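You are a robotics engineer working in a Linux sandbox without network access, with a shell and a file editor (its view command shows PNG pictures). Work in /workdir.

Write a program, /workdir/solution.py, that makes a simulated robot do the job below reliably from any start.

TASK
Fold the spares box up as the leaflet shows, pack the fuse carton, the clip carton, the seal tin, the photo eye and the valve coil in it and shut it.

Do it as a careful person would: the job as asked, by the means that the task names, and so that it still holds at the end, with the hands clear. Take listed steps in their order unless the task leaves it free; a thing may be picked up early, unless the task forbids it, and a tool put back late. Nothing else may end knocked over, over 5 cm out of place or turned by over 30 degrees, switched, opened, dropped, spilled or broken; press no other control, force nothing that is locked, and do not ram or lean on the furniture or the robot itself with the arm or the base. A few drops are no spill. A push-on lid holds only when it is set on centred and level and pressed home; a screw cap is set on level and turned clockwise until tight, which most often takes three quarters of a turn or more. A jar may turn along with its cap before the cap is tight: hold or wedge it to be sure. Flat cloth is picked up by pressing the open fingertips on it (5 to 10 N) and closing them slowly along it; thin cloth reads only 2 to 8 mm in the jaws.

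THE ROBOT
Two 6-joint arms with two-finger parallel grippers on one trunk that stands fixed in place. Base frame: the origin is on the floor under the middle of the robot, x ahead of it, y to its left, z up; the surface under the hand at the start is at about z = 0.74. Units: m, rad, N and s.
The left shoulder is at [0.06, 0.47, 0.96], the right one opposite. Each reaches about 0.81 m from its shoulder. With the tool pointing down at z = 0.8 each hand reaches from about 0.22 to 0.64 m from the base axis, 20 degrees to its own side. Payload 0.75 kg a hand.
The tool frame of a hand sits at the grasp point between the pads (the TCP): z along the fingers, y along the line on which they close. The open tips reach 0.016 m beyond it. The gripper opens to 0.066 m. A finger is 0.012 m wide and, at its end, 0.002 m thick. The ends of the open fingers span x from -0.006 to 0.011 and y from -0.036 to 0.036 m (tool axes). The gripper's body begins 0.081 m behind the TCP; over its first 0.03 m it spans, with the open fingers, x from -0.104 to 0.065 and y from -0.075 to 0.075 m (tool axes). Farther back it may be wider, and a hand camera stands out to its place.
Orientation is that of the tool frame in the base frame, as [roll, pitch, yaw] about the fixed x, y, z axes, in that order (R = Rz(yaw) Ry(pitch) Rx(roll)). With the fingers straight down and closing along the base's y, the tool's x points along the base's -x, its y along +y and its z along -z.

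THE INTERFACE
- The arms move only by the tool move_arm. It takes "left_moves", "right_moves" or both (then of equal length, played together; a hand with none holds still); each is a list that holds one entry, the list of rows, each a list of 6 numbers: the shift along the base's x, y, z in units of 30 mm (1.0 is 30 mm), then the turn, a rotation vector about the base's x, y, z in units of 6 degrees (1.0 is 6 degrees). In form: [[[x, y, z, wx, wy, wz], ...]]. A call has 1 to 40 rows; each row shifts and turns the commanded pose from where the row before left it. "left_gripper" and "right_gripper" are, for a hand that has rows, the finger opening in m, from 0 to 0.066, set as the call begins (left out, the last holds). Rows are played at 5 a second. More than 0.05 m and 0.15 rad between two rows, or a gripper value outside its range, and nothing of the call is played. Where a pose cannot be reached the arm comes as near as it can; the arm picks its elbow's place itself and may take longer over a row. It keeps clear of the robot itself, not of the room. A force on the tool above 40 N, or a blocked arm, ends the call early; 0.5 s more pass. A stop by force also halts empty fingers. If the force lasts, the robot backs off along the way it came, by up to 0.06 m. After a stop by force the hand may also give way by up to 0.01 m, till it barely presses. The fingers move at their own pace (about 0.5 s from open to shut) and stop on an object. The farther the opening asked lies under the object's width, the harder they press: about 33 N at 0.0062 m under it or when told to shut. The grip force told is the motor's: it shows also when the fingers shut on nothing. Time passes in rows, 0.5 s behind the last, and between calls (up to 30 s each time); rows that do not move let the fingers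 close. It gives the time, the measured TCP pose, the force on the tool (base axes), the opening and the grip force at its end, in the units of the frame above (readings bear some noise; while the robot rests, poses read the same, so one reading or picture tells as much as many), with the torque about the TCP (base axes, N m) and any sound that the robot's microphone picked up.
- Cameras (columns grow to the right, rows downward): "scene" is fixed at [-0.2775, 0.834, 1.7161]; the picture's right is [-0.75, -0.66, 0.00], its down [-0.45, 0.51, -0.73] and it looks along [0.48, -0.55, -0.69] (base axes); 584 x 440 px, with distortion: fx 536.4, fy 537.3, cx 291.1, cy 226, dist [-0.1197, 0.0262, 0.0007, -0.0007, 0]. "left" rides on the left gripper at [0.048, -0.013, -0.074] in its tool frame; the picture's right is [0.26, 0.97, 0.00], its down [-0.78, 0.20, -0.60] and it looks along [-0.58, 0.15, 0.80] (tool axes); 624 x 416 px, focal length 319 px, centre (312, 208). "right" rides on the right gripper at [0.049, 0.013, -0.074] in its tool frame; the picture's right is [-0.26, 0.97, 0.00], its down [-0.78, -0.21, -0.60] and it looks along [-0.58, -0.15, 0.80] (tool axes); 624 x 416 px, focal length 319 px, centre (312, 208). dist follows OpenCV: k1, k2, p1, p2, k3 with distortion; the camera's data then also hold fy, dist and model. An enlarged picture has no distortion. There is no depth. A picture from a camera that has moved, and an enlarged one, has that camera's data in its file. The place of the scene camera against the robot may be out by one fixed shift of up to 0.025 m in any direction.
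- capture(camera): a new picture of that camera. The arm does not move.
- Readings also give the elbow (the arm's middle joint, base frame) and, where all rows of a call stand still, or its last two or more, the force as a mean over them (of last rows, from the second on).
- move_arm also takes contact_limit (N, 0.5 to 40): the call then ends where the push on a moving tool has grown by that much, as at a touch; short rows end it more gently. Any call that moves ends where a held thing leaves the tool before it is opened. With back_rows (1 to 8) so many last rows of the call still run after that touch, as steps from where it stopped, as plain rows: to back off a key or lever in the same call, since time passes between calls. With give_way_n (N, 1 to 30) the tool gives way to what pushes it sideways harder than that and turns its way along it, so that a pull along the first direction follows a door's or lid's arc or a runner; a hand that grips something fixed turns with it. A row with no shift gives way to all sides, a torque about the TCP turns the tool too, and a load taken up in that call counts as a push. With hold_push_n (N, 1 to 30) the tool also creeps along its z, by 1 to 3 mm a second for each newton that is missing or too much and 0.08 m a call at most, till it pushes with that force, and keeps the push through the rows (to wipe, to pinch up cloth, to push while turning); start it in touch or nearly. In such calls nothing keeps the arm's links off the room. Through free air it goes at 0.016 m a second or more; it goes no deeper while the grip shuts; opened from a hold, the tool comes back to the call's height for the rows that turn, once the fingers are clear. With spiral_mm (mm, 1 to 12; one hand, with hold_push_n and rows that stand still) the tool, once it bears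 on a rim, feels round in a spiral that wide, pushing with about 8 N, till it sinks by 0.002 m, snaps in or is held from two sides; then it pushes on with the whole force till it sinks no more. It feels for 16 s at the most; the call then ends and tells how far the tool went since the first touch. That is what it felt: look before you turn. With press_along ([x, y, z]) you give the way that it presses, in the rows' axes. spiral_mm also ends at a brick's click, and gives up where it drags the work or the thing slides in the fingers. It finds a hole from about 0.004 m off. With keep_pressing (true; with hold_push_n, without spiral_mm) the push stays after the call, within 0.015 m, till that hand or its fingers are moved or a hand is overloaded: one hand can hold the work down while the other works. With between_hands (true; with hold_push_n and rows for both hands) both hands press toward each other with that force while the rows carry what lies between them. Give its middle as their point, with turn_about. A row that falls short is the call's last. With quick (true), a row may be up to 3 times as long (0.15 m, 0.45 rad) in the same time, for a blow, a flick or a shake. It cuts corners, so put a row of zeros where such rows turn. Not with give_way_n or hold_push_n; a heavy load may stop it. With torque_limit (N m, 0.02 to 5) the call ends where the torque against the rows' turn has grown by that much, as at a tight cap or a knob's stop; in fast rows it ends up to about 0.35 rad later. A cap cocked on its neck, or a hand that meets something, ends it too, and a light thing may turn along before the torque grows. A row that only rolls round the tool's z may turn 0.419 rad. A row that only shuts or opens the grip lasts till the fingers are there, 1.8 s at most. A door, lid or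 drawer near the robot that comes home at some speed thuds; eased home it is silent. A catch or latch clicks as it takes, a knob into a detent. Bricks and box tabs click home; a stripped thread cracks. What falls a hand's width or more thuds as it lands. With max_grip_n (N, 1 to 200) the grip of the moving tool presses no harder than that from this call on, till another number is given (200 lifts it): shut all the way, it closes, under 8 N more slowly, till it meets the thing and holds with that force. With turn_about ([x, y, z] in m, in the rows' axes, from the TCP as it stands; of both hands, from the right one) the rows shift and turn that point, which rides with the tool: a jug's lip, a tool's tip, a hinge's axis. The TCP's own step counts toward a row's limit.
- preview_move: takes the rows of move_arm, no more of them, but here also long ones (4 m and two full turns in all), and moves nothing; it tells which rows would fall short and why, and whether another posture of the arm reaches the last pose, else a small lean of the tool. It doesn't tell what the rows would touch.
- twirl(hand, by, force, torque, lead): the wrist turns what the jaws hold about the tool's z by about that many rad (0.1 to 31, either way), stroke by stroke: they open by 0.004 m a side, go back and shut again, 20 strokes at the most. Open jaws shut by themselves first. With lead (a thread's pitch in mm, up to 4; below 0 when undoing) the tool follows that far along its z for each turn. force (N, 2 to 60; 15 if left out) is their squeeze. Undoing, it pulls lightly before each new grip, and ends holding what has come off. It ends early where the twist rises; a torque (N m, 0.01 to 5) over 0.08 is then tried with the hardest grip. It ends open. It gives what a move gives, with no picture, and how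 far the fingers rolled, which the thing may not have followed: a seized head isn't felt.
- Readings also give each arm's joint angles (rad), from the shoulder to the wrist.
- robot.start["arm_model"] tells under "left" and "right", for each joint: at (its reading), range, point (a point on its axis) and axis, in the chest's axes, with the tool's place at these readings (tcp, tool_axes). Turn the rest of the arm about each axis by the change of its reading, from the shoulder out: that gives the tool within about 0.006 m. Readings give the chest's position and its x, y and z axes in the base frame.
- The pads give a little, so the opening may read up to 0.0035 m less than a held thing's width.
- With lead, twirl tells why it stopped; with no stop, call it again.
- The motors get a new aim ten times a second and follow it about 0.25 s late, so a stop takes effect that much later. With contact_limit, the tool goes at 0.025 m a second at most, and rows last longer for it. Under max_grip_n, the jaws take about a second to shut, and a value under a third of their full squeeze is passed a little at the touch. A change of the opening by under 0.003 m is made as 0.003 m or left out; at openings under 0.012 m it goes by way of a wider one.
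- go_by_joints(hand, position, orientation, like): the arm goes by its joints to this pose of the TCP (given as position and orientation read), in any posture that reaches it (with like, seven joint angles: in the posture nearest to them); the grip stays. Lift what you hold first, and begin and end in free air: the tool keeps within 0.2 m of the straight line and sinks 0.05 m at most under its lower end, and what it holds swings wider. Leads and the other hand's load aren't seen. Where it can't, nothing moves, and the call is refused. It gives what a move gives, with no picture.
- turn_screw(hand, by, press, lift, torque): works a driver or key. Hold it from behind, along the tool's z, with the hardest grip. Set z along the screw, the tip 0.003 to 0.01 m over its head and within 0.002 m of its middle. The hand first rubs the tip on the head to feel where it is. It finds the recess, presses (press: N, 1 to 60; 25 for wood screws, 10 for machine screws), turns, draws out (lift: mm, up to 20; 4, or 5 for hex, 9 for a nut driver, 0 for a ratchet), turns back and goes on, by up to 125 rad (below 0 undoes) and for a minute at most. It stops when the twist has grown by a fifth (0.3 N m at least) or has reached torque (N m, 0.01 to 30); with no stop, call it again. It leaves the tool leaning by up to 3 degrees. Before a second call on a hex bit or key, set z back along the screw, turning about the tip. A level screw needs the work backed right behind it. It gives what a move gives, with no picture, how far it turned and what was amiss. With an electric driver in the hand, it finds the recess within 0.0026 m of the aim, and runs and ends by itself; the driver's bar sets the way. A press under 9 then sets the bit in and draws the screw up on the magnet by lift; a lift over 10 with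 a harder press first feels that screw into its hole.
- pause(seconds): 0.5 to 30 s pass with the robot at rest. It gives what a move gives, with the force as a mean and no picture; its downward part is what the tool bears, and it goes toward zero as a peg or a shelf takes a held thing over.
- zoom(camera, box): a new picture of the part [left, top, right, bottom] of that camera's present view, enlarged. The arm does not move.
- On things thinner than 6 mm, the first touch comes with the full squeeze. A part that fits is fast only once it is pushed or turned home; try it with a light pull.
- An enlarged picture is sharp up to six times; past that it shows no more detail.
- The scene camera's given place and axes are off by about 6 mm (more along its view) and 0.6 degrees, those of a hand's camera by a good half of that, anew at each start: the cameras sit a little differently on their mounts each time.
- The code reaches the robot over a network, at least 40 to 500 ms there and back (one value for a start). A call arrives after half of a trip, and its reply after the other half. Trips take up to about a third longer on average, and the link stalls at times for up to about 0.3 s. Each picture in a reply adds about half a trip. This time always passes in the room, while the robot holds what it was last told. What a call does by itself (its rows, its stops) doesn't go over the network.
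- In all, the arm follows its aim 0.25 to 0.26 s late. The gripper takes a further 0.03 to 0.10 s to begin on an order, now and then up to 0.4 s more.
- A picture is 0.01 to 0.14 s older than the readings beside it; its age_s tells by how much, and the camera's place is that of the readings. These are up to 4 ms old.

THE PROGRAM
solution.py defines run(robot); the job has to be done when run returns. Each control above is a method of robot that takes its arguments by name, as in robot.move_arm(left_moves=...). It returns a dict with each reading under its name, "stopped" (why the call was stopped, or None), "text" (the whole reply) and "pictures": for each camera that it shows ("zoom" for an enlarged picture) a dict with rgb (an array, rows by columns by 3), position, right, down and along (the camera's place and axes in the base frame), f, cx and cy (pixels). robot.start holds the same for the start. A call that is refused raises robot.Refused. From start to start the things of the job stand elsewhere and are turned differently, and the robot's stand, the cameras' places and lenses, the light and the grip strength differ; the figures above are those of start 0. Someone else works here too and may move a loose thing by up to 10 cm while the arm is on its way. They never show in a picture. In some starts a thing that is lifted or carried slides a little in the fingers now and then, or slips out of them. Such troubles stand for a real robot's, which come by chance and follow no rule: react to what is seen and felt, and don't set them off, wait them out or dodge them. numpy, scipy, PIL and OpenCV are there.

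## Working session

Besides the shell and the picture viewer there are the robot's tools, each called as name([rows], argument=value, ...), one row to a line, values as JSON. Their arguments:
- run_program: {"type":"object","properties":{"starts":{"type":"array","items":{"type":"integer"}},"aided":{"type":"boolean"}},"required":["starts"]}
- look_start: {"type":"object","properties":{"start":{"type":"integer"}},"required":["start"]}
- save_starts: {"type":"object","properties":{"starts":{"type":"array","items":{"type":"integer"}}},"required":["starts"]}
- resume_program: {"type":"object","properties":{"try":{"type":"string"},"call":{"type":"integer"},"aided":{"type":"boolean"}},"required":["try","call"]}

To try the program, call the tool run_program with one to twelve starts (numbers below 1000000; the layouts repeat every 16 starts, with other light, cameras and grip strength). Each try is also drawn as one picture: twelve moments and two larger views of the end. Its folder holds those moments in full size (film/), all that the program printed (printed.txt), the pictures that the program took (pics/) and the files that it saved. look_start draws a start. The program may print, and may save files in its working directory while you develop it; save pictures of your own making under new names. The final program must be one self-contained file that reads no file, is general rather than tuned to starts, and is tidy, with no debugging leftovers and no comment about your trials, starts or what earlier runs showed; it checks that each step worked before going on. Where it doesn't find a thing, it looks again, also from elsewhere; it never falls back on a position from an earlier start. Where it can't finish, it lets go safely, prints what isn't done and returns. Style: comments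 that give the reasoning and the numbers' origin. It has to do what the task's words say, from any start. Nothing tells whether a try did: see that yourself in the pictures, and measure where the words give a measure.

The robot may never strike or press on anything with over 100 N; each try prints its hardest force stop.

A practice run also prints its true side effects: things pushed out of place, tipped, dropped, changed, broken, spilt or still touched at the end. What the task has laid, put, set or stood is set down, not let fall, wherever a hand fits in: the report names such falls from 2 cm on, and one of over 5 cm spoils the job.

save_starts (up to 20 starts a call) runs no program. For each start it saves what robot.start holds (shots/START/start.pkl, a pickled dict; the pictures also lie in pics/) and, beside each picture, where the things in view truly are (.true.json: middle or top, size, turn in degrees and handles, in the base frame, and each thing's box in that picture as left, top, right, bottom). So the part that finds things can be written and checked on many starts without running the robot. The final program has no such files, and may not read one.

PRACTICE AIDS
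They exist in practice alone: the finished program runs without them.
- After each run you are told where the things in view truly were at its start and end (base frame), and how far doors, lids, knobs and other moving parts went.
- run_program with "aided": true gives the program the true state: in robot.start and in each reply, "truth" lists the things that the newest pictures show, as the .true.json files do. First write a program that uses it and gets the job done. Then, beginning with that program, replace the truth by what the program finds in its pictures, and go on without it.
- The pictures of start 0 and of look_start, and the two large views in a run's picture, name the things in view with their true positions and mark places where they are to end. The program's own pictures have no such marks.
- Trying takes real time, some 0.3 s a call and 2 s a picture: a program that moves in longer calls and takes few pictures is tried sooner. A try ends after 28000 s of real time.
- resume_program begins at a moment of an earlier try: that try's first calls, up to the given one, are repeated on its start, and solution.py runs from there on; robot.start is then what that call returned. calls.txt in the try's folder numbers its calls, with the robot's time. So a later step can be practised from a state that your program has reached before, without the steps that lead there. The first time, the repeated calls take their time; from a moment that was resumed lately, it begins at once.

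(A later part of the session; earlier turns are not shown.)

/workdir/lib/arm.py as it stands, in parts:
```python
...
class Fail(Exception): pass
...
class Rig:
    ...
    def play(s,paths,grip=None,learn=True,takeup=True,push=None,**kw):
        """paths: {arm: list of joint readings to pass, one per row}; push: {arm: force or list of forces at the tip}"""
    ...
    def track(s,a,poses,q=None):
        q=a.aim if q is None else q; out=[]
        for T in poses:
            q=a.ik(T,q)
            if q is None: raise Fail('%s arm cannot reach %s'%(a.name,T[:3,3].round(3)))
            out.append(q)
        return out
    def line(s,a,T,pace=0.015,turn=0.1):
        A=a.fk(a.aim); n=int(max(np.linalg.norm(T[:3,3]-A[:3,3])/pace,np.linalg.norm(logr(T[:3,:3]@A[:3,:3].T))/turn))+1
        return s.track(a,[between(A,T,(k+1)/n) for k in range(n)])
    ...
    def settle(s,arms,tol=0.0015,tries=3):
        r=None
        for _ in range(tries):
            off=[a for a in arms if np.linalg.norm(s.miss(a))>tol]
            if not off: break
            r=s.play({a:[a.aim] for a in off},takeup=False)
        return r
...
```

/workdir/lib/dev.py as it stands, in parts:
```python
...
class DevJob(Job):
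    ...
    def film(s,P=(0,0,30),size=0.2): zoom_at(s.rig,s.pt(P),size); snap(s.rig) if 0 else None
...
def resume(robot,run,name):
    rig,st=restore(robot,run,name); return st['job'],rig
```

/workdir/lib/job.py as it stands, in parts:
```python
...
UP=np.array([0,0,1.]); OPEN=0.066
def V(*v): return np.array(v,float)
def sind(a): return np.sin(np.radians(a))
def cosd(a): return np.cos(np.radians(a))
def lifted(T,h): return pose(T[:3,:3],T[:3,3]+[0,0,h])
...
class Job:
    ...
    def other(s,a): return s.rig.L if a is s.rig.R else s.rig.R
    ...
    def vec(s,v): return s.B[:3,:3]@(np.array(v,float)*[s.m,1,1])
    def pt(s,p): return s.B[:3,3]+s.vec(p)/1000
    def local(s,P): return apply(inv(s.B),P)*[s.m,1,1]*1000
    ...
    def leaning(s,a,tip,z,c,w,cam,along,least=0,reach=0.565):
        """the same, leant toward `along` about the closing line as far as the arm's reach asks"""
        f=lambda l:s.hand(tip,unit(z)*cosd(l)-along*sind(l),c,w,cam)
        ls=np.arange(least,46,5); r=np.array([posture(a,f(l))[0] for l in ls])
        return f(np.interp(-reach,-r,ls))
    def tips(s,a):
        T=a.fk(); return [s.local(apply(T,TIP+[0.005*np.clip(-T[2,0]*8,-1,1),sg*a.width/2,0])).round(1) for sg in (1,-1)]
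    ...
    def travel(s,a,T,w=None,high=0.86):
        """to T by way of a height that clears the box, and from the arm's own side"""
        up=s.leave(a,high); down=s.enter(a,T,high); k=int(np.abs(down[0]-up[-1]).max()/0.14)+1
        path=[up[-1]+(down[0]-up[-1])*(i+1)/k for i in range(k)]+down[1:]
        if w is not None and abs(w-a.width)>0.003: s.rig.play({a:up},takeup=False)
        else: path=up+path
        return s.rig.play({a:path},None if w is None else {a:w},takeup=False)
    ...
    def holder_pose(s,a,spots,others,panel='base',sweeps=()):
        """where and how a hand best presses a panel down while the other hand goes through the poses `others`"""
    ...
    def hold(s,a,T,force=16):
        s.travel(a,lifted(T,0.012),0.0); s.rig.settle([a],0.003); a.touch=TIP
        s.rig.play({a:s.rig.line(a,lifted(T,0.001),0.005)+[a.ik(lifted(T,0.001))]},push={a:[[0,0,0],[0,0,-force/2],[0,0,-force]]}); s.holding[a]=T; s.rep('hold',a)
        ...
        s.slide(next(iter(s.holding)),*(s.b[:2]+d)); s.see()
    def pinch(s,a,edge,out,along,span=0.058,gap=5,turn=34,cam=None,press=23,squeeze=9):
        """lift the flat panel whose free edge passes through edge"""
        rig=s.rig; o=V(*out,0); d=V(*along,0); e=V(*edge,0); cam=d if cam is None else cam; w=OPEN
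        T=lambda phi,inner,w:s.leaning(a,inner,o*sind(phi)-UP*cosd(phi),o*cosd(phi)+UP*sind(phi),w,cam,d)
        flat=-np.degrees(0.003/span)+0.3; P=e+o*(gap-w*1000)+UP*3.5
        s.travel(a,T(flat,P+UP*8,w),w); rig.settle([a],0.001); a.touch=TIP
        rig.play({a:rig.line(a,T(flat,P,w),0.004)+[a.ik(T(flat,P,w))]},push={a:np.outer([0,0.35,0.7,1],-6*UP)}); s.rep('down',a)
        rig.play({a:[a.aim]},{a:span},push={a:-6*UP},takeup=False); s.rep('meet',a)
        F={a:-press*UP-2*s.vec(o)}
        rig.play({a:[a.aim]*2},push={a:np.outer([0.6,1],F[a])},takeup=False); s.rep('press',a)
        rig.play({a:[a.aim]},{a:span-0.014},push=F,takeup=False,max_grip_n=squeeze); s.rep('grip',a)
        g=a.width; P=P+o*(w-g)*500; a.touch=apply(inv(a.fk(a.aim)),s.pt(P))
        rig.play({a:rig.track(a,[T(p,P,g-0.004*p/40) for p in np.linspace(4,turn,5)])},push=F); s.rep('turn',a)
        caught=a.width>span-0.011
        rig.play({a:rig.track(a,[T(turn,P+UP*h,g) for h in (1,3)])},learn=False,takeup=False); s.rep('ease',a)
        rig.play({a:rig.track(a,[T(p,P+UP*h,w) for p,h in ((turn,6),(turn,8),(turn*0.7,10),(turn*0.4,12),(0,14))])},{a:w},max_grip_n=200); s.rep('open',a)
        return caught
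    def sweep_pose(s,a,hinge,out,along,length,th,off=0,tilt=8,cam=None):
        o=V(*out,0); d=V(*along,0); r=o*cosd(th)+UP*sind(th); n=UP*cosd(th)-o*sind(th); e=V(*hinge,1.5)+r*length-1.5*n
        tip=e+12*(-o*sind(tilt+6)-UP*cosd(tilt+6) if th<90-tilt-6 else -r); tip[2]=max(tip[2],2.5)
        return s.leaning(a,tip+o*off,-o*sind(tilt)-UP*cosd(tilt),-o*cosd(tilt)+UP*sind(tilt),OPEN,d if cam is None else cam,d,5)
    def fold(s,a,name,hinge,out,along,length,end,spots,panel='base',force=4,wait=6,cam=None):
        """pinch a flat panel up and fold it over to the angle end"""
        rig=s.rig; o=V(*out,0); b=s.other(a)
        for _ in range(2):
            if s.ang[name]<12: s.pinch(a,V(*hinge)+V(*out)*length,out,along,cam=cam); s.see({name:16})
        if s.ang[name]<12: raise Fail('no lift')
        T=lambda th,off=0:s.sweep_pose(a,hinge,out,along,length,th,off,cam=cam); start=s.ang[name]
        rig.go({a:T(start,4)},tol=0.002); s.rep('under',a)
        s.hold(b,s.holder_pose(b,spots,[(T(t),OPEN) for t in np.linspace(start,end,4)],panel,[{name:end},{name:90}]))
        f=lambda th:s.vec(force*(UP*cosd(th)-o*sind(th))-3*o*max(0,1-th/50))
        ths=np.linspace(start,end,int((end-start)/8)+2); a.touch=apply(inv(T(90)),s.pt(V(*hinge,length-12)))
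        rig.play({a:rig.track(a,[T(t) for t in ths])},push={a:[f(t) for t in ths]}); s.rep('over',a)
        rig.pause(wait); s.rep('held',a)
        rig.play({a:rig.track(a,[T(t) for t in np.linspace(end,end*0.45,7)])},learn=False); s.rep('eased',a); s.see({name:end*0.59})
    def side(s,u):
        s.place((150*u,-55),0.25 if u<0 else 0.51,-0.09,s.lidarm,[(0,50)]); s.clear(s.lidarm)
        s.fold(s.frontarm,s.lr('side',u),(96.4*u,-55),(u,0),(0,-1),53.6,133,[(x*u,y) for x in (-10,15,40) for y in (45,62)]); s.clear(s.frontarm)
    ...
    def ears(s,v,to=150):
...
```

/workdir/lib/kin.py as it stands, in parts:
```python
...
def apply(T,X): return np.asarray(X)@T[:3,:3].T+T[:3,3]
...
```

resume_program(try="024_start2", call=79, aided=true)

```text
start 2: the program ran to its end; ended at 310 s after 114 calls; force stops 0; side effects: kit carton is still touched; picture: runs/028_start2/film.png
truly, at the start (base frame, m): spares box middle [0.397, -0.009, 0.741], turned 2.0 degrees; fuse carton middle [0.383, -0.287, 0.75], turned -97.0 degrees; spares box inside top [0.397, -0.008, 0.743], turned 2.0 degrees; clip carton middle [0.562, 0.375, 0.75], turned 79.0 degrees; seal tin middle [0.538, -0.311, 0.749], turned -177.0 degrees; photo eye middle [0.584, -0.224, 0.75], turned 178.0 degrees; valve coil middle [0.451, 0.382, 0.751], turned 46.0 degrees; spares box left front ear middle [0.279, -0.122, 0.741], turned to -0.0 degrees (shut 90.0, open 0.0); spares box wall top middle [0.403, -0.147, 0.741], turned to -0.0 degrees (shut 90.0, open 0.0); spares box front wall middle [0.402, -0.117, 0.741], turned to -0.0 degrees (shut 90.0, open 0.0); spares box inner wall middle [0.404, -0.177, 0.741], turned to -0.0 degrees (shut 90.0, open 0.0); spares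 box left back ear middle [0.27, 0.093, 0.741], turned to 0.0 degrees (shut 90.0, open 0.0); spares box left side middle [0.274, -0.014, 0.741], turned to 0.0 degrees (shut 90.0, open 0.0); spares box back wall middle [0.393, 0.099, 0.741], turned to -0.0 degrees (shut 90.0, open 0.0); spares box left lid wing middle [0.276, 0.2, 0.741], turned to 0.0 degrees (shut 90.0, open 0.0); spares box lid middle [0.388, 0.202, 0.741], turned to 0.0 degrees (shut 90.0, open 0.0)
truly, at the end (base frame, m): spares box middle [0.346, -0.05, 0.741], turned -4.0 degrees; fuse carton middle [0.383, -0.287, 0.75], turned -97.0 degrees; clip carton middle [0.562, 0.375, 0.75], turned 79.0 degrees; seal tin middle [0.538, -0.311, 0.749], turned -177.0 degrees; photo eye middle [0.584, -0.224, 0.75], turned 178.0 degrees; valve coil middle [0.451, 0.382, 0.751], turned 46.0 degrees; spares box back wall middle [0.353, 0.058, 0.742], turned to 0.1 degrees (shut 90.0, open 0.0); spares box right side middle [0.467, -0.058, 0.751], turned to 21.6 degrees (shut 90.0, open 0.0); spares box right front ear middle [0.46, -0.165, 0.751], turned to 0.0 degrees (shut 90.0, open 0.0); spares box left side middle [0.244, -0.043, 0.768], turned to 77.7 degrees (shut 90.0, open 0.0); spares box right back ear middle [0.473, 0.05, 0.751], turned to 0.0 degrees (shut 90.0, open 0.0); spares box front wall middle [0.339, -0.158, 0.742], turned to 0.1 degrees (shut 90.0, open 0.0); spares box lid middle [0.359, 0.161, 0.742], turned to -0.1 degrees (shut 90.0, open 0.0); spares box wall top middle [0.337, -0.188, 0.742], turned to -0.0 degrees (shut 90.0, open 0.0); spares box inner wall middle [0.335, -0.217, 0.742], turned to -0.0 degrees (shut 90.0, open 0.0); spares box left lid wing middle [0.247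, 0.171, 0.742], turned to 0.0 degrees (shut 90.0, open 0.0)
truly, parts that move: spares box left front ear turns from 90 (shut) to 0 (open) degrees: -0 at the start, -0 to -0 on the way, -0 at the end; spares box wall top turns from 90 (shut) to 0 (open) degrees: -0 at the start, -0 to -0 on the way, -0 at the end; spares box front wall turns from 90 (shut) to 0 (open) degrees: -0 at the start, -0 to 0.1 on the way, 0.1 at the end; spares box inner wall turns from 90 (shut) to 0 (open) degrees: -0 at the start, -0 to -0 on the way, -0 at the end; spares box left back ear turns from 90 (shut) to 0 (open) degrees: 0 at the start, 0 to 0 on the way, -0 at the end; spares box left side turns from 90 (shut) to 0 (open) degrees: 0 at the start, 0 to 78.1 on the way, 77.7 at the end; spares box back wall turns from 90 (shut) to 0 (open) degrees: -0 at the start, -0 to 0.1 on the way, 0.1 at the end; spares box left lid wing turns from 90 (shut) to 0 (open) degrees: 0 at the start, 0 to 0 on the way, 0 at the end
  holder margin 5 [-10.  58.   6.] [ 0.44 23.55 50.12]
hold l [-11, 63, 4] w0/25 [-4, 7, 30] B=(359, -44, 741, 4, 0)
CKPT 028_start2 held call 83 t 174.4
(14, 9, 6, 0.3) g 56.2 7.1 [ 4. -0. 11.] [93.5  2.8] [149.6   0.1] [91.8  4. ] [(0.0, 43.7)] [-0. -1. -9.]
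(14, 9, 10, 0.3) g 54.0 6.0 [14.  5.  8.] [95.1  2.7] [149.1   0.1] [96.3  3.7] [(16.3, 51.8)] [ -4.  -2. -32.]
(18, 9, 6, 0.3) g 58.1 5.6 [13.  8. 10.] [91.6  2.8] [149.6   0.1] [92.2  3.8] [(18.7, 55.9)] [-0. -0. -7.]
(18, 7, 4, 0.3) g 56.2 5.5 [12.  8. 10.] [94.2  2.8] [150.3   0.2] [94.7  3.1] [(20.7, 53.6)] [-0.  0. -7.]
(18, 12, 8, 0.3) g 55.1 9.3 [13.  5. 10.] [93.1  2.4] [148.1  -0.3] [94.2  3.5] [(21.6, 53.3)] [ -1.  -1. -10.]
(18, 16, 12, 0.3) g 57.7 14.6 [15.  2. 11.] [90.7  2.7] [148.4  -0.1] [97.5  3. ] [(22.1, 50.0)] [ -3.  -0. -19.]
(24, 9, 6, 0.3) g 56.6 6.1 [13.  6. 17.] [92.5  3.5] [149.1   0.7] [91.5  3.4] [(24.5, 55.5)] [0. 0. 2.]
(24, 12, 8, 0.3) g 58.1 9.3 [14.  4. 16.] [90.4  2.5] [148.4  -0.4] [90.5  3.8] [(26.1, 57.0)] [ 0. -0. -0.]
(18, 9, 6, 1.3) g 57.0 5.5 [12.  7. 13.] [91.8  3.3] [148.8   1.2] [91.4  3. ] [(25.8, 55.9)] [ 0. -0. -1.]
(18, 9, 6, -0.7) g 54.0 6.9 [14.  6.  7.] [96.5  2.7] [150.4  -0.2] [96.7  3.2] [(25.6, 51.1)] [-0. -1. -6.]
(10, 9, 9, 0.3) g 54.4 8.6 [14.  4.  4.] [93.3  3. ] [147.6   0.2] [93.5  3.4] [(26.9, 53.6)] [ 0.  0. -5.]
(20, 10, 7, 0.3) g 58.5 8.6 [13.  4.  9.] [90.7  3.3] [149.1   0.5] [97.1  4.5] [(49.2, 52.2), (45.8, 49.6), (45.7, 49.6)] [ -3.  -1. -21.]
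21.6
```

```bash
cd /workdir; python - <<'EOF'
import re
s=open('lib/job.py').read()
a=s.index("    def pinch(s,a,edge"); b=s.index("    def sweep_pose")
s=s[:a]+'''    def pinch_pose(s,a,inner,out,along,phi,w,cam=None):
        o=V(*out,0); d=V(*along,0)
        return s.leaning(a,inner,o*sind(phi)-UP*cosd(phi),o*cosd(phi)+UP*sind(phi),w,d if cam is None else cam,d)
    def pinch(s,a,edge,out,along,span=0.058,gap=5,turn=32,cam=None,press=22,squeeze=10,push=8):
        """lift the flat panel whose free edge passes through edge"""
        rig=s.rig; o=V(*out,0); e=V(*edge,0); w=min(OPEN,span+0.008)
        T=lambda phi,inner,w:s.pinch_pose(a,inner,out,along,phi,w,cam)
        flat=-np.degrees(0.003/span)+0.3; P=e+o*(gap-w*1000)+UP*3.5
        if np.linalg.norm(s.local(a.fk()[:3,3])-P)>60: s.travel(a,T(flat,P+UP*8,w),w)
        else: rig.go({a:T(flat,P+UP*8,w)},grip={a:w})
        rig.settle([a],0.001); a.touch=TIP
        rig.play({a:rig.line(a,T(flat,P,w),0.004)+[a.ik(T(flat,P,w))]},push={a:np.outer([0,0.35,0.7,1],-6*UP)})
        rig.play({a:[a.aim]},{a:span},push={a:-6*UP},takeup=False)
        F={a:-press*UP-push*s.vec(o)}
        rig.play({a:[a.aim]*2},push={a:np.outer([0.6,1],-press*UP)},takeup=False)
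        rig.play({a:[a.aim]},{a:span-0.014},push=F,takeup=False,max_grip_n=squeeze); s.rep('grip',a)
        g=a.width; P=P+o*(w-g)*500; a.touch=apply(inv(a.fk(a.aim)),s.pt(P))
        rig.play({a:rig.track(a,[T(p,P,g) for p in np.linspace(flat,turn,9)[1:]])},push=F); s.rep('turn',a)
        caught=a.width>span-0.012
        rig.play({a:rig.track(a,[T(turn,P+UP*h,g) for h in (1,3)])},learn=False,takeup=False)
        rig.play({a:rig.track(a,[T(p,P+UP*h,w) for p,h in ((turn,6),(turn,8),(turn*0.7,10),(turn*0.4,12),(0,14))])},{a:w},max_grip_n=200); s.rep('open',a)
        return caught
'''+s[b:]
a=s.index("        rig=s.rig; o=V(*out,0); b=s.other(a)\n"); b=s.index("        f=lambda th:s.vec(force")
s=s[:a]+'''        rig=s.rig; o=V(*out,0); b=s.other(a); edge=V(*hinge)+V(*out)*length; span=(length+4.4)/1000
        T=lambda th,off=0:s.sweep_pose(a,hinge,out,along,length,th,off,cam=cam)
        poses=[T(t) for t in np.linspace(15,end,4)]+[s.pinch_pose(a,V(*hinge,3)-4*o,out,along,33,span,cam)]
        s.hold(b,s.holder_pose(b,spots,[(p,OPEN) for p in poses],panel,[{name:end},{name:90}]),22)
        for press,squeeze,push in ((22,10,8),(26,12,10),(20,8,6),(28,10,10)):
            if s.ang[name]<10 and s.pinch(a,edge,out,along,span,cam=cam,press=press,squeeze=squeeze,push=push): s.ang[name]=15
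        if s.ang[name]<10: raise Fail('no lift')
        start=s.ang[name]
        if np.linalg.norm(a.fk()[:3,3]-T(start)[:3,3])>0.06: s.travel(a,T(start,6),OPEN)
        rig.go({a:T(start,4)},grip={a:OPEN},tol=0.002); s.rep('under',a)
'''+s[b:]
open('lib/job.py','w').write(s)
EOF
cat > solution.py <<'EOF'
import sys; sys.path.insert(0,'/workdir')
from lib.dev import *
def run(robot):
    j,rig=resume(robot,'024_start2','far')
    j.side(1); j.film(); j.ck('sides')
    j.ears(-1); j.film(); j.ck('fears')
EOF
python dev/fake.py | grep -E '!!|margin|Err|sim'
```

```text
  holder margin 7 [-5. 62.  4.] [ 0.45 21.17  0.97]
  holder margin 24 [-2. 64.  3.] [ 0.48 44.49  5.78]
sim 79 s, 35 calls, cpu 1.7 s
```

resume_program(try="024_start2", call=79, aided=true)

```text
start 2: the program crashed; ended at 232 s after 47 calls; force stops 1, the hardest at 40 N; side effects: none; picture: runs/029_start2/film.png
truly, at the start (base frame, m): spares box middle [0.397, -0.009, 0.741], turned 2.0 degrees; fuse carton middle [0.383, -0.287, 0.75], turned -97.0 degrees; spares box inside top [0.397, -0.008, 0.743], turned 2.0 degrees; clip carton middle [0.562, 0.375, 0.75], turned 79.0 degrees; seal tin middle [0.538, -0.311, 0.749], turned -177.0 degrees; photo eye middle [0.584, -0.224, 0.75], turned 178.0 degrees; valve coil middle [0.451, 0.382, 0.751], turned 46.0 degrees; spares box left front ear middle [0.279, -0.122, 0.741], turned to -0.0 degrees (shut 90.0, open 0.0); spares box wall top middle [0.403, -0.147, 0.741], turned to -0.0 degrees (shut 90.0, open 0.0); spares box front wall middle [0.402, -0.117, 0.741], turned to -0.0 degrees (shut 90.0, open 0.0); spares box inner wall middle [0.404, -0.177, 0.741], turned to -0.0 degrees (shut 90.0, open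 0.0); spares box left back ear middle [0.27, 0.093, 0.741], turned to 0.0 degrees (shut 90.0, open 0.0); spares box left side middle [0.274, -0.014, 0.741], turned to 0.0 degrees (shut 90.0, open 0.0); spares box back wall middle [0.393, 0.099, 0.741], turned to -0.0 degrees (shut 90.0, open 0.0); spares box left lid wing middle [0.276, 0.2, 0.741], turned to 0.0 degrees (shut 90.0, open 0.0); spares box lid middle [0.388, 0.202, 0.741], turned to 0.0 degrees (shut 90.0, open 0.0)
truly, at the end (base frame, m): spares box middle [0.35, -0.05, 0.742], turned 4.0 degrees; fuse carton middle [0.383, -0.287, 0.75], turned -97.0 degrees; clip carton middle [0.562, 0.375, 0.75], turned 79.0 degrees; seal tin middle [0.538, -0.311, 0.749], turned -177.0 degrees; photo eye middle [0.584, -0.224, 0.75], turned 178.0 degrees; valve coil middle [0.451, 0.382, 0.751], turned 46.0 degrees; spares box back wall middle [0.342, 0.058, 0.742], turned to -0.1 degrees (shut 90.0, open 0.0); spares box right side middle [0.473, -0.041, 0.742], turned to 0.2 degrees (shut 90.0, open 0.0); spares box right front ear middle [0.481, -0.148, 0.742], turned to 0.1 degrees (shut 90.0, open 0.0); spares box right back ear middle [0.465, 0.066, 0.742], turned to 1.2 degrees (shut 90.0, open 0.0); spares box left side middle [0.249, -0.058, 0.768], turned to 77.7 degrees (shut 90.0, open 0.0); spares box lid middle [0.335, 0.16, 0.741], turned to 0.0 degrees (shut 90.0, open 0.0); spares box front wall middle [0.359, -0.158, 0.742], turned to 0.1 degrees (shut 90.0, open 0.0); spares box wall top middle [0.361, -0.188, 0.742], turned to -0.1 degrees (shut 90.0, open 0.0); spares box right lid wing middle [0.447, 0.172, 0.742], turned to 0.0 degrees (shut 90.0, open 0.0); spares box left lid wing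 middle [0.222, 0.155, 0.742], turned to 1.3 degrees (shut 90.0, open 0.0)
truly, parts that move: spares box left front ear turns from 90 (shut) to 0 (open) degrees: -0 at the start, -0 to -0 on the way, -0 at the end; spares box wall top turns from 90 (shut) to 0 (open) degrees: -0 at the start, -0.1 to -0 on the way, -0.1 at the end; spares box front wall turns from 90 (shut) to 0 (open) degrees: -0 at the start, -0 to 0.1 on the way, 0.1 at the end; spares box inner wall turns from 90 (shut) to 0 (open) degrees: -0 at the start, -0 to -0 on the way, -0 at the end; spares box left back ear turns from 90 (shut) to 0 (open) degrees: 0 at the start, 0 to 0 on the way, -0 at the end; spares box left side turns from 90 (shut) to 0 (open) degrees: 0 at the start, 0 to 78.1 on the way, 77.7 at the end; spares box back wall turns from 90 (shut) to 0 (open) degrees: -0 at the start, -0.1 to 0.1 on the way, -0.1 at the end; spares box left lid wing turns from 90 (shut) to 0 (open) degrees: 0 at the start, 0 to 1.3 on the way, 1.3 at the end
  holder margin 7 [-5. 62.  4.] [ 0.45 21.17  0.97]
hold l [-11, 65, 4] w0/26 [-4, 6, 30] B=(359, -44, 741, 4, 0)
grip r [92, -52, 2, 148, -52, -1] w56/8 [11, 2, 24] B=(360, -44, 741, 4, 0)
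turn r [89, -52, 4, 127, -52, 27] w45/0 [11, 6, 12] B=(357, -46, 741, 3, 0)
open r [96, -57, 20, 162, -57, 20] w66/0 [-7, -6, 1] 
grip r [93, -57, 2, 151, -57, -1] w58/9 [19, 7, 29] B=(357, -47, 741, 3, 0)
STOPPED stopped in row 4 (left hand): the force on the tool passed its limit at 40 N (the readings are from after the stop); the commanded pose is now the measured one
turn r [95, -58, 6, 140, -59, 6] w46/0 [-7, -8, 2] B=(355, -47, 742, 2, 0)
open r [98, -51, 22, 163, -51, 23] w66/0 [-8, -6, 1] B=(356, -45, 742, 2, 0)
grip r [94, -55, 2, 151, -55, 0] w57/5 [13, 6, 25] B=(358, -45, 742, 3, 0)
turn r [89, -51, 4, 126, -50, 27] w44/0 [8, 5, 12] B=(354, -46, 742, 2, 0)
open r [96, -57, 17, 162, -57, 18] w66/0 [-8, -6, 1] B=(353, -46, 741, 2, 0)
grip r [93, -55, 3, 150, -55, 0] w57/9 [16, 5, 32] B=(354, -46, 742, 2, 0)
turn r [86, -51, 3, 121, -51, 25] w41/0 [10, 5, 20] B=(349, -46, 742, 2, 0)
open r [96, -57, 18, 161, -57, 18] w66/0 [-7, -6, 2] bearR=1 B=(350, -50, 742, 4, 0)
Traceback (most recent call last):
  File "solution.py", line 5, in run
    j.side(1); j.film(); j.ck('sides')
    ~~~~~~^^^
  File "/workdir/lib/job.py", line 141, in side
    s.fold(s.frontarm,s.lr('side',u),(96.4*u,-55),(u,0),(0,-1),53.6,133,[(x*u,y) for x in (-10,15,40) for y in (45,62)]); s.clear(s.frontarm)
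    ~~~~~~^^^^^^^^^^^^^^^^^^^^^^^^^^^^^^^^^^^^^^^^^^^^^^^^^^^^^^^^^^^^^^^^^^^^^^^^^^^^^^^^^^^^^^^^^^^^^^^^^^^^^^^^^^^^^^
  File "/workdir/lib/job.py", line 130, in fold
    if s.ang[name]<10: raise Fail('no lift')
                       ^^^^^^^^^^^^^^^^^^^^^
lib.arm.Fail: no lift
```

```bash
cd /workdir; cat > solution.py <<'EOF'
import sys; sys.path.insert(0,'/workdir')
from lib.dev import *
def trial(s,a,edge,out,along,press,sq,ff,tilt=0.3,steps=(0,2,4,7,10),span=0.058,gap=5):
    rig=s.rig; o=V(*out,0); d=V(*along,0); e=V(*edge,0); cam=d; w=OPEN
    T=lambda phi,inner,w:s.leaning(a,inner,o*sind(phi)-UP*cosd(phi),o*cosd(phi)+UP*sind(phi),w,cam,d)
    flat=-np.degrees(0.003/span)+tilt; P=e+o*(gap-w*1000)+UP*3.5
    if a.fk()[2,3]>0.8: s.travel(a,T(flat,P+UP*8,w),w)
    else: rig.go({a:T(flat,P+UP*8,w)})
    rig.settle([a],0.001); a.touch=TIP
    rig.play({a:rig.line(a,T(flat,P,w),0.004)+[a.ik(T(flat,P,w))]},push={a:np.outer([0,0.35,0.7,1],-6*UP)})
    rig.play({a:[a.aim]},{a:span},push={a:-6*UP},takeup=False)
    F={a:-press*UP-ff*s.vec(o)}
    rig.play({a:[a.aim]*2},push={a:[-0.6*press*UP,-press*UP]},takeup=False)
    r=rig.play({a:[a.aim]},{a:span-0.014},push=F,takeup=False,max_grip_n=sq)
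    def show(r):
        s.see(); t=sorted(s.tips(a),key=lambda p:p[0]); print('   in %.1f %.1f out %.1f %.1f edge %.1f w %.1f/%.1f F'%(t[0][0],t[0][2],t[1][0],t[1][2],53.6*sind(s.ang['sideR']),a.width*1000,r.get('right_grip_force',0)),np.round(r.get('right_force',0)).astype(int))
    print(press,sq,ff,tilt); show(r)
    g=a.width; P=P+o*(w-g)*500; a.touch=apply(inv(a.fk(a.aim)),s.pt(P))
    for p in steps:
        show(rig.play({a:rig.track(a,[T(p,P,g)])},push=F))
        if a.width<0.047: break
    rig.play({a:rig.track(a,[T(p,P+UP*h,w) for p,h in ((p,3),(p,8),(0,12))])},{a:w},max_grip_n=200); s.see()
def run(robot):
    j,rig=resume(robot,'028_start2','held'); R=j.frontarm; L=j.lidarm
    T=j.holding[L]; rig.play({L:[L.aim]},push={L:-15*UP},takeup=False)
    t=lambda *p,**k:trial(j,R,(150,-55),(1,0),(0,-1),*p,**k)
    for p in [(22,10,4),(22,14,6),(22,20,8),(22,7,2),(22,14,6,-0.7),(22,14,6,1.3)]: t(*p)
EOF
python dev/fake.py | grep -E '!!|margin|Err|sim'
```

```text
sim 71 s, 63 calls, cpu 0.5 s
```

resume_program(try="028_start2", call=83, aided=true)

```text
start 2: the program ran to its end; ended at 251 s after 65 calls; force stops 0; side effects: kit carton is still touched; picture: runs/030_start2/film.png
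truly, at the start (base frame, m): spares box middle [0.397, -0.009, 0.741], turned 2.0 degrees; fuse carton middle [0.383, -0.287, 0.75], turned -97.0 degrees; spares box inside top [0.397, -0.008, 0.743], turned 2.0 degrees; clip carton middle [0.562, 0.375, 0.75], turned 79.0 degrees; seal tin middle [0.538, -0.311, 0.749], turned -177.0 degrees; photo eye middle [0.584, -0.224, 0.75], turned 178.0 degrees; valve coil middle [0.451, 0.382, 0.751], turned 46.0 degrees; spares box left front ear middle [0.279, -0.122, 0.741], turned to -0.0 degrees (shut 90.0, open 0.0); spares box wall top middle [0.403, -0.147, 0.741], turned to -0.0 degrees (shut 90.0, open 0.0); spares box front wall middle [0.402, -0.117, 0.741], turned to -0.0 degrees (shut 90.0, open 0.0); spares box inner wall middle [0.404, -0.177, 0.741], turned to -0.0 degrees (shut 90.0, open 0.0); spares box left back ear middle [0.27, 0.093, 0.741], turned to 0.0 degrees (shut 90.0, open 0.0); spares box left side middle [0.274, -0.014, 0.741], turned to 0.0 degrees (shut 90.0, open 0.0); spares box back wall middle [0.393, 0.099, 0.741], turned to -0.0 degrees (shut 90.0, open 0.0); spares box left lid wing middle [0.276, 0.2, 0.741], turned to 0.0 degrees (shut 90.0, open 0.0); spares box lid middle [0.388, 0.202, 0.741], turned to 0.0 degrees (shut 90.0, open 0.0)
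truly, at the end (base frame, m): spares box middle [0.343, -0.05, 0.741], turned -4.0 degrees; fuse carton middle [0.383, -0.287, 0.75], turned -97.0 degrees; clip carton middle [0.562, 0.375, 0.75], turned 79.0 degrees; seal tin middle [0.538, -0.311, 0.749], turned -177.0 degrees; photo eye middle [0.584, -0.224, 0.75], turned 178.0 degrees; valve coil middle [0.451, 0.382, 0.751], turned 46.0 degrees; spares box back wall middle [0.352, 0.058, 0.742], turned to 0.0 degrees (shut 90.0, open 0.0); spares box right side middle [0.466, -0.06, 0.742], turned to 0.0 degrees (shut 90.0, open 0.0); spares box right front ear middle [0.457, -0.167, 0.742], turned to 0.2 degrees (shut 90.0, open 0.0); spares box left side middle [0.241, -0.042, 0.768], turned to 77.6 degrees (shut 90.0, open 0.0); spares box right back ear middle [0.474, 0.048, 0.742], turned to 0.1 degrees (shut 90.0, open 0.0); spares box front wall middle [0.335, -0.158, 0.742], turned to 0.1 degrees (shut 90.0, open 0.0); spares box lid middle [0.36, 0.161, 0.742], turned to -0.0 degrees (shut 90.0, open 0.0); spares box wall top middle [0.332, -0.188, 0.742], turned to -0.0 degrees (shut 90.0, open 0.0); spares box inner wall middle [0.33, -0.217, 0.742], turned to -0.0 degrees (shut 90.0, open 0.0); spares box left lid wing middle [0.248, 0.173, 0.742], turned to 0.0 degrees (shut 90.0, open 0.0)
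truly, parts that move: spares box left front ear turns from 90 (shut) to 0 (open) degrees: -0 at the start, -0 to -0 on the way, -0 at the end; spares box wall top turns from 90 (shut) to 0 (open) degrees: -0 at the start, -0 to -0 on the way, -0 at the end; spares box front wall turns from 90 (shut) to 0 (open) degrees: -0 at the start, -0 to 0.3 on the way, 0.1 at the end; spares box inner wall turns from 90 (shut) to 0 (open) degrees: -0 at the start, -0 to -0 on the way, -0 at the end; spares box left back ear turns from 90 (shut) to 0 (open) degrees: 0 at the start, 0 to 0 on the way, -0 at the end; spares box left side turns from 90 (shut) to 0 (open) degrees: 0 at the start, 0 to 78.1 on the way, 77.6 at the end; spares box back wall turns from 90 (shut) to 0 (open) degrees: -0 at the start, -0 to 0.4 on the way, 0 at the end; spares box left lid wing turns from 90 (shut) to 0 (open) degrees: 0 at the start, 0 to 0 on the way, 0 at the end
22 10 4 0.3
   in 92.5 2.9 out 148.6 0.2 edge 0.0 w 56.2/8.8 F [-1 -4 22]
   in 92.6 3.2 out 148.1 2.8 edge 2.0 w 55.5/7.9 F [13  7 12]
   in 95.8 3.6 out 149.1 5.4 edge 3.3 w 53.3/9.5 F [10  6 13]
   in 95.0 2.8 out 140.0 5.9 edge 0.9 w 45.1/0.1 F [ 9  6 14]
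22 14 6 0.3
   in 93.7 2.8 out 148.8 0.1 edge 0.9 w 55.1/10.0 F [ 6  1 28]
   in 95.2 3.1 out 148.5 2.9 edge 2.7 w 53.3/11.9 F [12  6 16]
   in 97.3 2.7 out 148.3 4.7 edge 4.3 w 51.1/11.4 F [14  7 15]
   in 98.7 3.7 out 148.2 7.0 edge 5.9 w 49.6/11.7 F [12  4 15]
   in 99.9 2.5 out 143.3 7.7 edge -0.0 w 43.7/0.1 F [13  6 14]
22 20 8 0.3
   in 90.4 2.7 out 147.7 -0.1 edge 0.1 w 57.3/17.7 F [13  4 32]
   in 91.2 3.0 out 148.5 2.8 edge 2.8 w 57.3/17.6 F [11  3 17]
   in 91.5 3.0 out 148.8 5.1 edge 5.1 w 57.3/17.3 F [14  4 17]
   in 90.7 2.3 out 147.9 6.2 edge 7.1 w 57.3/19.4 F [13  4 16]
   in 97.5 3.1 out 147.5 9.3 edge 8.8 w 50.3/16.4 F [14  4 15]
   in 99.2 4.0 out 147.3 12.3 edge 10.8 w 48.8/11.9 F [15  6 14]
22 7 2 0.3
   in 88.9 2.6 out 149.2 -0.1 edge 0.0 w 60.3/7.6 F [ 4  2 30]
   in 89.4 3.4 out 149.3 2.8 edge 2.2 w 59.9/7.3 F [ 6  4 17]
   in 88.5 2.5 out 148.4 4.2 edge 4.7 w 59.9/6.9 F [ 5  2 18]
   in 88.9 2.5 out 148.7 6.2 edge 6.7 w 59.9/7.2 F [ 4  1 18]
   in 88.8 3.4 out 148.3 10.1 edge 9.7 w 59.9/6.8 F [ 6  4 17]
   in 88.8 3.3 out 147.6 13.1 edge 12.9 w 59.6/5.5 F [ 6  4 17]
22 14 6 -0.7
   in 99.6 2.6 out 149.8 -0.2 edge 0.0 w 50.3/9.9 F [12  4 26]
   in 101.7 3.0 out 149.1 3.1 edge 2.9 w 47.4/8.8 F [13  5 15]
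   in 101.8 3.9 out 148.4 5.6 edge 4.7 w 46.6/7.6 F [14  6 13]
22 14 6 1.3
   in 88.5 2.0 out 148.3 -0.3 edge 0.0 w 59.9/12.8 F [10  2 31]
   in 88.4 2.8 out 148.3 2.6 edge 2.1 w 59.9/12.5 F [10  2 18]
   in 88.6 2.4 out 148.2 4.0 edge 3.9 w 59.6/11.8 F [10  3 18]
   in 88.4 3.1 out 147.8 6.9 edge 6.3 w 59.6/11.8 F [10  3 18]
   in 88.8 3.0 out 148.0 9.8 edge 9.3 w 59.6/11.9 F [ 9  4 17]
   in 88.6 3.2 out 146.9 13.1 edge 12.4 w 59.2/12.5 F [10  2 17]
```

```bash
cd /workdir; python - <<'EOF'
s=open('lib/job.py').read()
a=s.index("    def pinch(s,a,edge"); b=s.index("    def sweep_pose")
s=s[:a]+'''    def pinch(s,a,edge,out,along,length,gap=4,turn=36,cam=None,press=22,squeeze=9,push=3,tilt=0.8):
        """lift the flat panel whose free edge passes through edge"""
        rig=s.rig; o=V(*out,0); e=V(*edge,0); w=min(OPEN,(length+gap+10)/1000)
        T=lambda phi,inner,w:s.pinch_pose(a,inner,out,along,phi,w,cam)
        flat=-np.degrees(0.003/w)+tilt; P=e+o*(gap-w*1000)+UP*3.5; g=w-(gap+1)/1000
        if np.linalg.norm(s.local(a.fk()[:3,3])-P)>60: s.travel(a,T(flat,P+UP*8,w),w)
        else: rig.go({a:T(flat,P+UP*8,w)},grip={a:w})
        rig.settle([a],0.001); a.touch=apply(inv(T(flat,P,g)),s.pt(P))
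        rig.play({a:rig.line(a,T(flat,P,w),0.004)+[a.ik(T(flat,P,w))]},push={a:np.outer([0,0.35,0.7,1],-6*UP)})
        rig.play({a:[a.ik(T(flat,P,g))]},{a:g},push={a:-6*UP})
        F={a:-press*UP-push*s.vec(o)}
        rig.play({a:[a.aim]*2},push={a:np.outer([0.6,1],-press*UP)},takeup=False)
        rig.play({a:[a.aim]},{a:g-0.016},push=F,takeup=False,max_grip_n=squeeze); s.rep('grip',a)
        g=a.width; P=e-o*g*1000+UP*3.5; inset=g*1000-length; poses=[]
        for th in np.linspace(0,turn,int(turn/4.5)+1)[1:]:
            x,z=inset+length*cosd(th),length*sind(th); poses.append(T(flat+np.degrees(np.arctan2(z,x)),P,np.hypot(x,z)/1000))
        rig.play({a:rig.track(a,poses)},push=F); s.rep('turn',a)
        caught=a.width>g-0.009; phi=turn*0.8
        rig.play({a:rig.track(a,[lifted(poses[-1],h) for h in (0.001,0.003)])},learn=False,takeup=False)
        rig.play({a:rig.track(a,[T(p*phi,P+UP*h,w) for p,h in ((1,6),(1,8),(0.7,10),(0.4,12),(0,14))])},{a:w},max_grip_n=200); s.rep('open',a)
        return caught
'''+s[b:]
s=s.replace("span=(length+4.4)/1000","span=(length+9)/1000").replace("V(*hinge,3)-4*o,out,along,33,span,cam","V(*hinge,3)-9*o,out,along,29,span,cam").replace("{name:90}]),22)","{name:90}]))")
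s=s.replace("for press,squeeze,push in ((22,10,8),(26,12,10),(20,8,6),(28,10,10)):","for press,squeeze,tilt in ((22,9,0.8),(24,12,1.3),(24,8,0.3),(26,12,0.8)):").replace("along,span,cam=cam,press=press,squeeze=squeeze,push=push)","along,length,cam=cam,press=press,squeeze=squeeze,tilt=tilt)")
open('lib/job.py','w').write(s)
EOF
cat > solution.py <<'EOF'
import sys; sys.path.insert(0,'/workdir')
from lib.dev import *
def run(robot):
    j,rig=resume(robot,'028_start2','held'); R=j.frontarm; L=j.lidarm
    T=j.holding[L]; rig.play({L:[L.aim]},push={L:-15*UP},takeup=False)
    rep=j.rep; j.rep=lambda n,a:rep(n,a) if n!='open' else None
    for k in [{},dict(tilt=0.3),dict(tilt=1.5),dict(squeeze=12),dict(press=18),dict(gap=6),dict(push=0),dict(squeeze=7),dict(turn=36)]:
        print(k); j.pinch(R,(150,-55),(1,0),(0,-1),53.6,**{'turn':10,**k}); j.see()
    print(j.ang['sideR'])
EOF
python dev/fake.py | grep -E '!!|margin|Err|sim'
```

```text
  !! hands -4
  !! hands -6
sim 90 s, 73 calls, cpu 0.7 s
```

resume_program(try="028_start2", call=83, aided=true)

```text
start 2: the program ran to its end; ended at 285 s after 84 calls; force stops 0; side effects: kit carton is still touched; picture: runs/031_start2/film.png
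truly, at the start (base frame, m): spares box middle [0.397, -0.009, 0.741], turned 2.0 degrees; fuse carton middle [0.383, -0.287, 0.75], turned -97.0 degrees; spares box inside top [0.397, -0.008, 0.743], turned 2.0 degrees; clip carton middle [0.562, 0.375, 0.75], turned 79.0 degrees; seal tin middle [0.538, -0.311, 0.749], turned -177.0 degrees; photo eye middle [0.584, -0.224, 0.75], turned 178.0 degrees; valve coil middle [0.451, 0.382, 0.751], turned 46.0 degrees; spares box left front ear middle [0.279, -0.122, 0.741], turned to -0.0 degrees (shut 90.0, open 0.0); spares box wall top middle [0.403, -0.147, 0.741], turned to -0.0 degrees (shut 90.0, open 0.0); spares box front wall middle [0.402, -0.117, 0.741], turned to -0.0 degrees (shut 90.0, open 0.0); spares box inner wall middle [0.404, -0.177, 0.741], turned to -0.0 degrees (shut 90.0, open 0.0); spares box left back ear middle [0.27, 0.093, 0.741], turned to 0.0 degrees (shut 90.0, open 0.0); spares box left side middle [0.274, -0.014, 0.741], turned to 0.0 degrees (shut 90.0, open 0.0); spares box back wall middle [0.393, 0.099, 0.741], turned to -0.0 degrees (shut 90.0, open 0.0); spares box left lid wing middle [0.276, 0.2, 0.741], turned to 0.0 degrees (shut 90.0, open 0.0); spares box lid middle [0.388, 0.202, 0.741], turned to 0.0 degrees (shut 90.0, open 0.0)
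truly, at the end (base frame, m): spares box middle [0.355, -0.049, 0.741], turned 0.0 degrees; fuse carton middle [0.383, -0.287, 0.75], turned -97.0 degrees; clip carton middle [0.562, 0.375, 0.75], turned 79.0 degrees; seal tin middle [0.538, -0.311, 0.749], turned -177.0 degrees; valve coil middle [0.451, 0.382, 0.751], turned 46.0 degrees; spares box back wall middle [0.354, 0.059, 0.742], turned to 0.0 degrees (shut 90.0, open 0.0); spares box right side middle [0.478, -0.048, 0.742], turned to 0.0 degrees (shut 90.0, open 0.0); spares box right front ear middle [0.479, -0.156, 0.742], turned to 0.0 degrees (shut 90.0, open 0.0); spares box left back ear middle [0.252, 0.058, 0.767], turned to -0.0 degrees (shut 90.0, open 0.0); spares box left side middle [0.253, -0.05, 0.768], turned to 77.8 degrees (shut 90.0, open 0.0); spares box right back ear middle [0.477, 0.06, 0.742], turned to 0.0 degrees (shut 90.0, open 0.0); spares box front wall middle [0.356, -0.157, 0.742], turned to 0.0 degrees (shut 90.0, open 0.0); spares box lid middle [0.353, 0.162, 0.742], turned to -0.0 degrees (shut 90.0, open 0.0); spares box wall top middle [0.356, -0.187, 0.742], turned to -0.0 degrees (shut 90.0, open 0.0); spares box inner wall middle [0.356, -0.217, 0.742], turned to -0.0 degrees (shut 90.0, open 0.0); spares box left lid wing middle [0.241, 0.165, 0.742], turned to 0.0 degrees (shut 90.0, open 0.0)
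truly, parts that move: spares box left front ear turns from 90 (shut) to 0 (open) degrees: -0 at the start, -0 to -0 on the way, -0 at the end; spares box wall top turns from 90 (shut) to 0 (open) degrees: -0 at the start, -0 to -0 on the way, -0 at the end; spares box front wall turns from 90 (shut) to 0 (open) degrees: -0 at the start, -0 to -0 on the way, 0 at the end; spares box inner wall turns from 90 (shut) to 0 (open) degrees: -0 at the start, -0 to -0 on the way, -0 at the end; spares box left back ear turns from 90 (shut) to 0 (open) degrees: 0 at the start, 0 to 0 on the way, -0 at the end; spares box left side turns from 90 (shut) to 0 (open) degrees: 0 at the start, 0 to 77.9 on the way, 77.8 at the end; spares box back wall turns from 90 (shut) to 0 (open) degrees: -0 at the start, -0 to -0 on the way, 0 at the end; spares box left lid wing turns from 90 (shut) to 0 (open) degrees: 0 at the start, 0 to 0 on the way, 0 at the end
{}
grip r [87, -57, 3, 148, -57, 2] w60/7 [11, 5, 11] B=(359, -46, 741, 4, 0)
turn r [87, -54, 3, 134, -54, 8] w47/0 [-2, -4, 16] sideR=1 B=(359, -46, 741, 3, 0)
{'tilt': 0.3}
grip r [88, -55, 3, 149, -56, 1] w61/9 [8, 5, 13] B=(359, -47, 741, 3, 0)
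turn r [87, -53, 3, 147, -53, 10] w61/7 [11, 8, 15] sideR=10 B=(358, -47, 741, 3, 0)
{'tilt': 1.5}
grip r [89, -53, 3, 149, -53, 2] w60/8 [12, 8, 23] sideR=0
turn r [89, -52, 4, 134, -52, 10] w46/0 [1, -1, 19] sideR=1
{'squeeze': 12}
grip r [89, -54, 3, 148, -54, 1] w59/10 [8, 4, 24] 
turn r [89, -53, 4, 147, -53, 11] w58/10 [10, 8, 14] sideR=11 B=(358, -47, 741, 2, 0)
{'press': 18}
grip r [91, -53, 3, 149, -54, 2] w58/10 [12, 8, 19] sideR=0 B=(357, -48, 741, 2, 0)
turn r [90, -53, 3, 147, -54, 10] w57/6 [10, 7, 12] sideR=10 B=(356, -48, 741, 2, 0)
{'gap': 6}
grip r [91, -55, 3, 148, -55, 1] w57/8 [14, 8, 28] sideR=0 B=(357, -48, 741, 2, 0)
turn r [92, -54, 3, 148, -54, 11] w57/7 [11, 6, 15] sideR=10 B=(356, -48, 741, 2, 0)
{'push': 0}
grip r [87, -56, 3, 148, -57, 1] w61/9 [2, 1, 20] sideR=0 B=(356, -49, 741, 1, 0)
turn r [87, -56, 3, 147, -56, 10] w61/8 [7, 7, 13] sideR=10
{'squeeze': 7}
grip r [86, -57, 2, 147, -57, 1] w61/7 [4, 0, 14] sideR=0 B=(355, -49, 741, 1, 0)
turn r [87, -57, 3, 147, -58, 10] w61/6 [6, 3, 17] sideR=10
{'turn': 36}
grip r [90, -54, 3, 149, -55, 1] w59/5 [9, 4, 15] sideR=0
turn r [90, -53, 4, 130, -53, 27] w46/0 [6, 4, 13] B=(355, -49, 741, 0, 0)
0.0
```

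```bash
cd /workdir; python - <<'EOF'
s=open('lib/job.py').read()
s=s.replace("""        rig.play({a:rig.track(a,poses)},push=F); s.rep('turn',a)
        caught=a.width>g-0.009; phi=turn*0.8
        rig.play({a:rig.track(a,[lifted(poses[-1],h) for h in (0.001,0.003)])},learn=False,takeup=False)
""","""        for k,goal in enumerate(poses):
            rig.play({a:rig.track(a,[goal])},push=F); s.rep('turn',a); caught=a.width>g-0.009; phi=(k+1)*3.6
            if not caught: break
        rig.play({a:rig.track(a,[lifted(goal,h) for h in (0.001,0.003)])},learn=False,takeup=False)
""").replace("press=22,squeeze=9,push=3,tilt=0.8","press=22,squeeze=10,push=3,tilt=0.2").replace("((22,9,0.8),(24,12,1.3),(24,8,0.3),(26,12,0.8))","((22,10,0.2),(24,12,-0.3),(24,12,0.6),(26,14,0.2))")
open('lib/job.py','w').write(s)
EOF
cat > solution.py <<'EOF'
import sys; sys.path.insert(0,'/workdir')
from lib.dev import *
def run(robot):
    j,rig=resume(robot,'024_start2','far')
    j.side(1); j.film(); j.ck('sides')
    j.ears(-1); j.film(); j.ck('fears')
EOF
python dev/fake.py | grep -E '!!|margin|Err|sim'
```

```text
  holder margin 7 [-5. 62.  4.] [ 0.45 21.17  0.97]
  holder margin 24 [-2. 64.  3.] [ 0.48 44.49  5.78]
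sim 85 s, 42 calls, cpu 1.5 s
```

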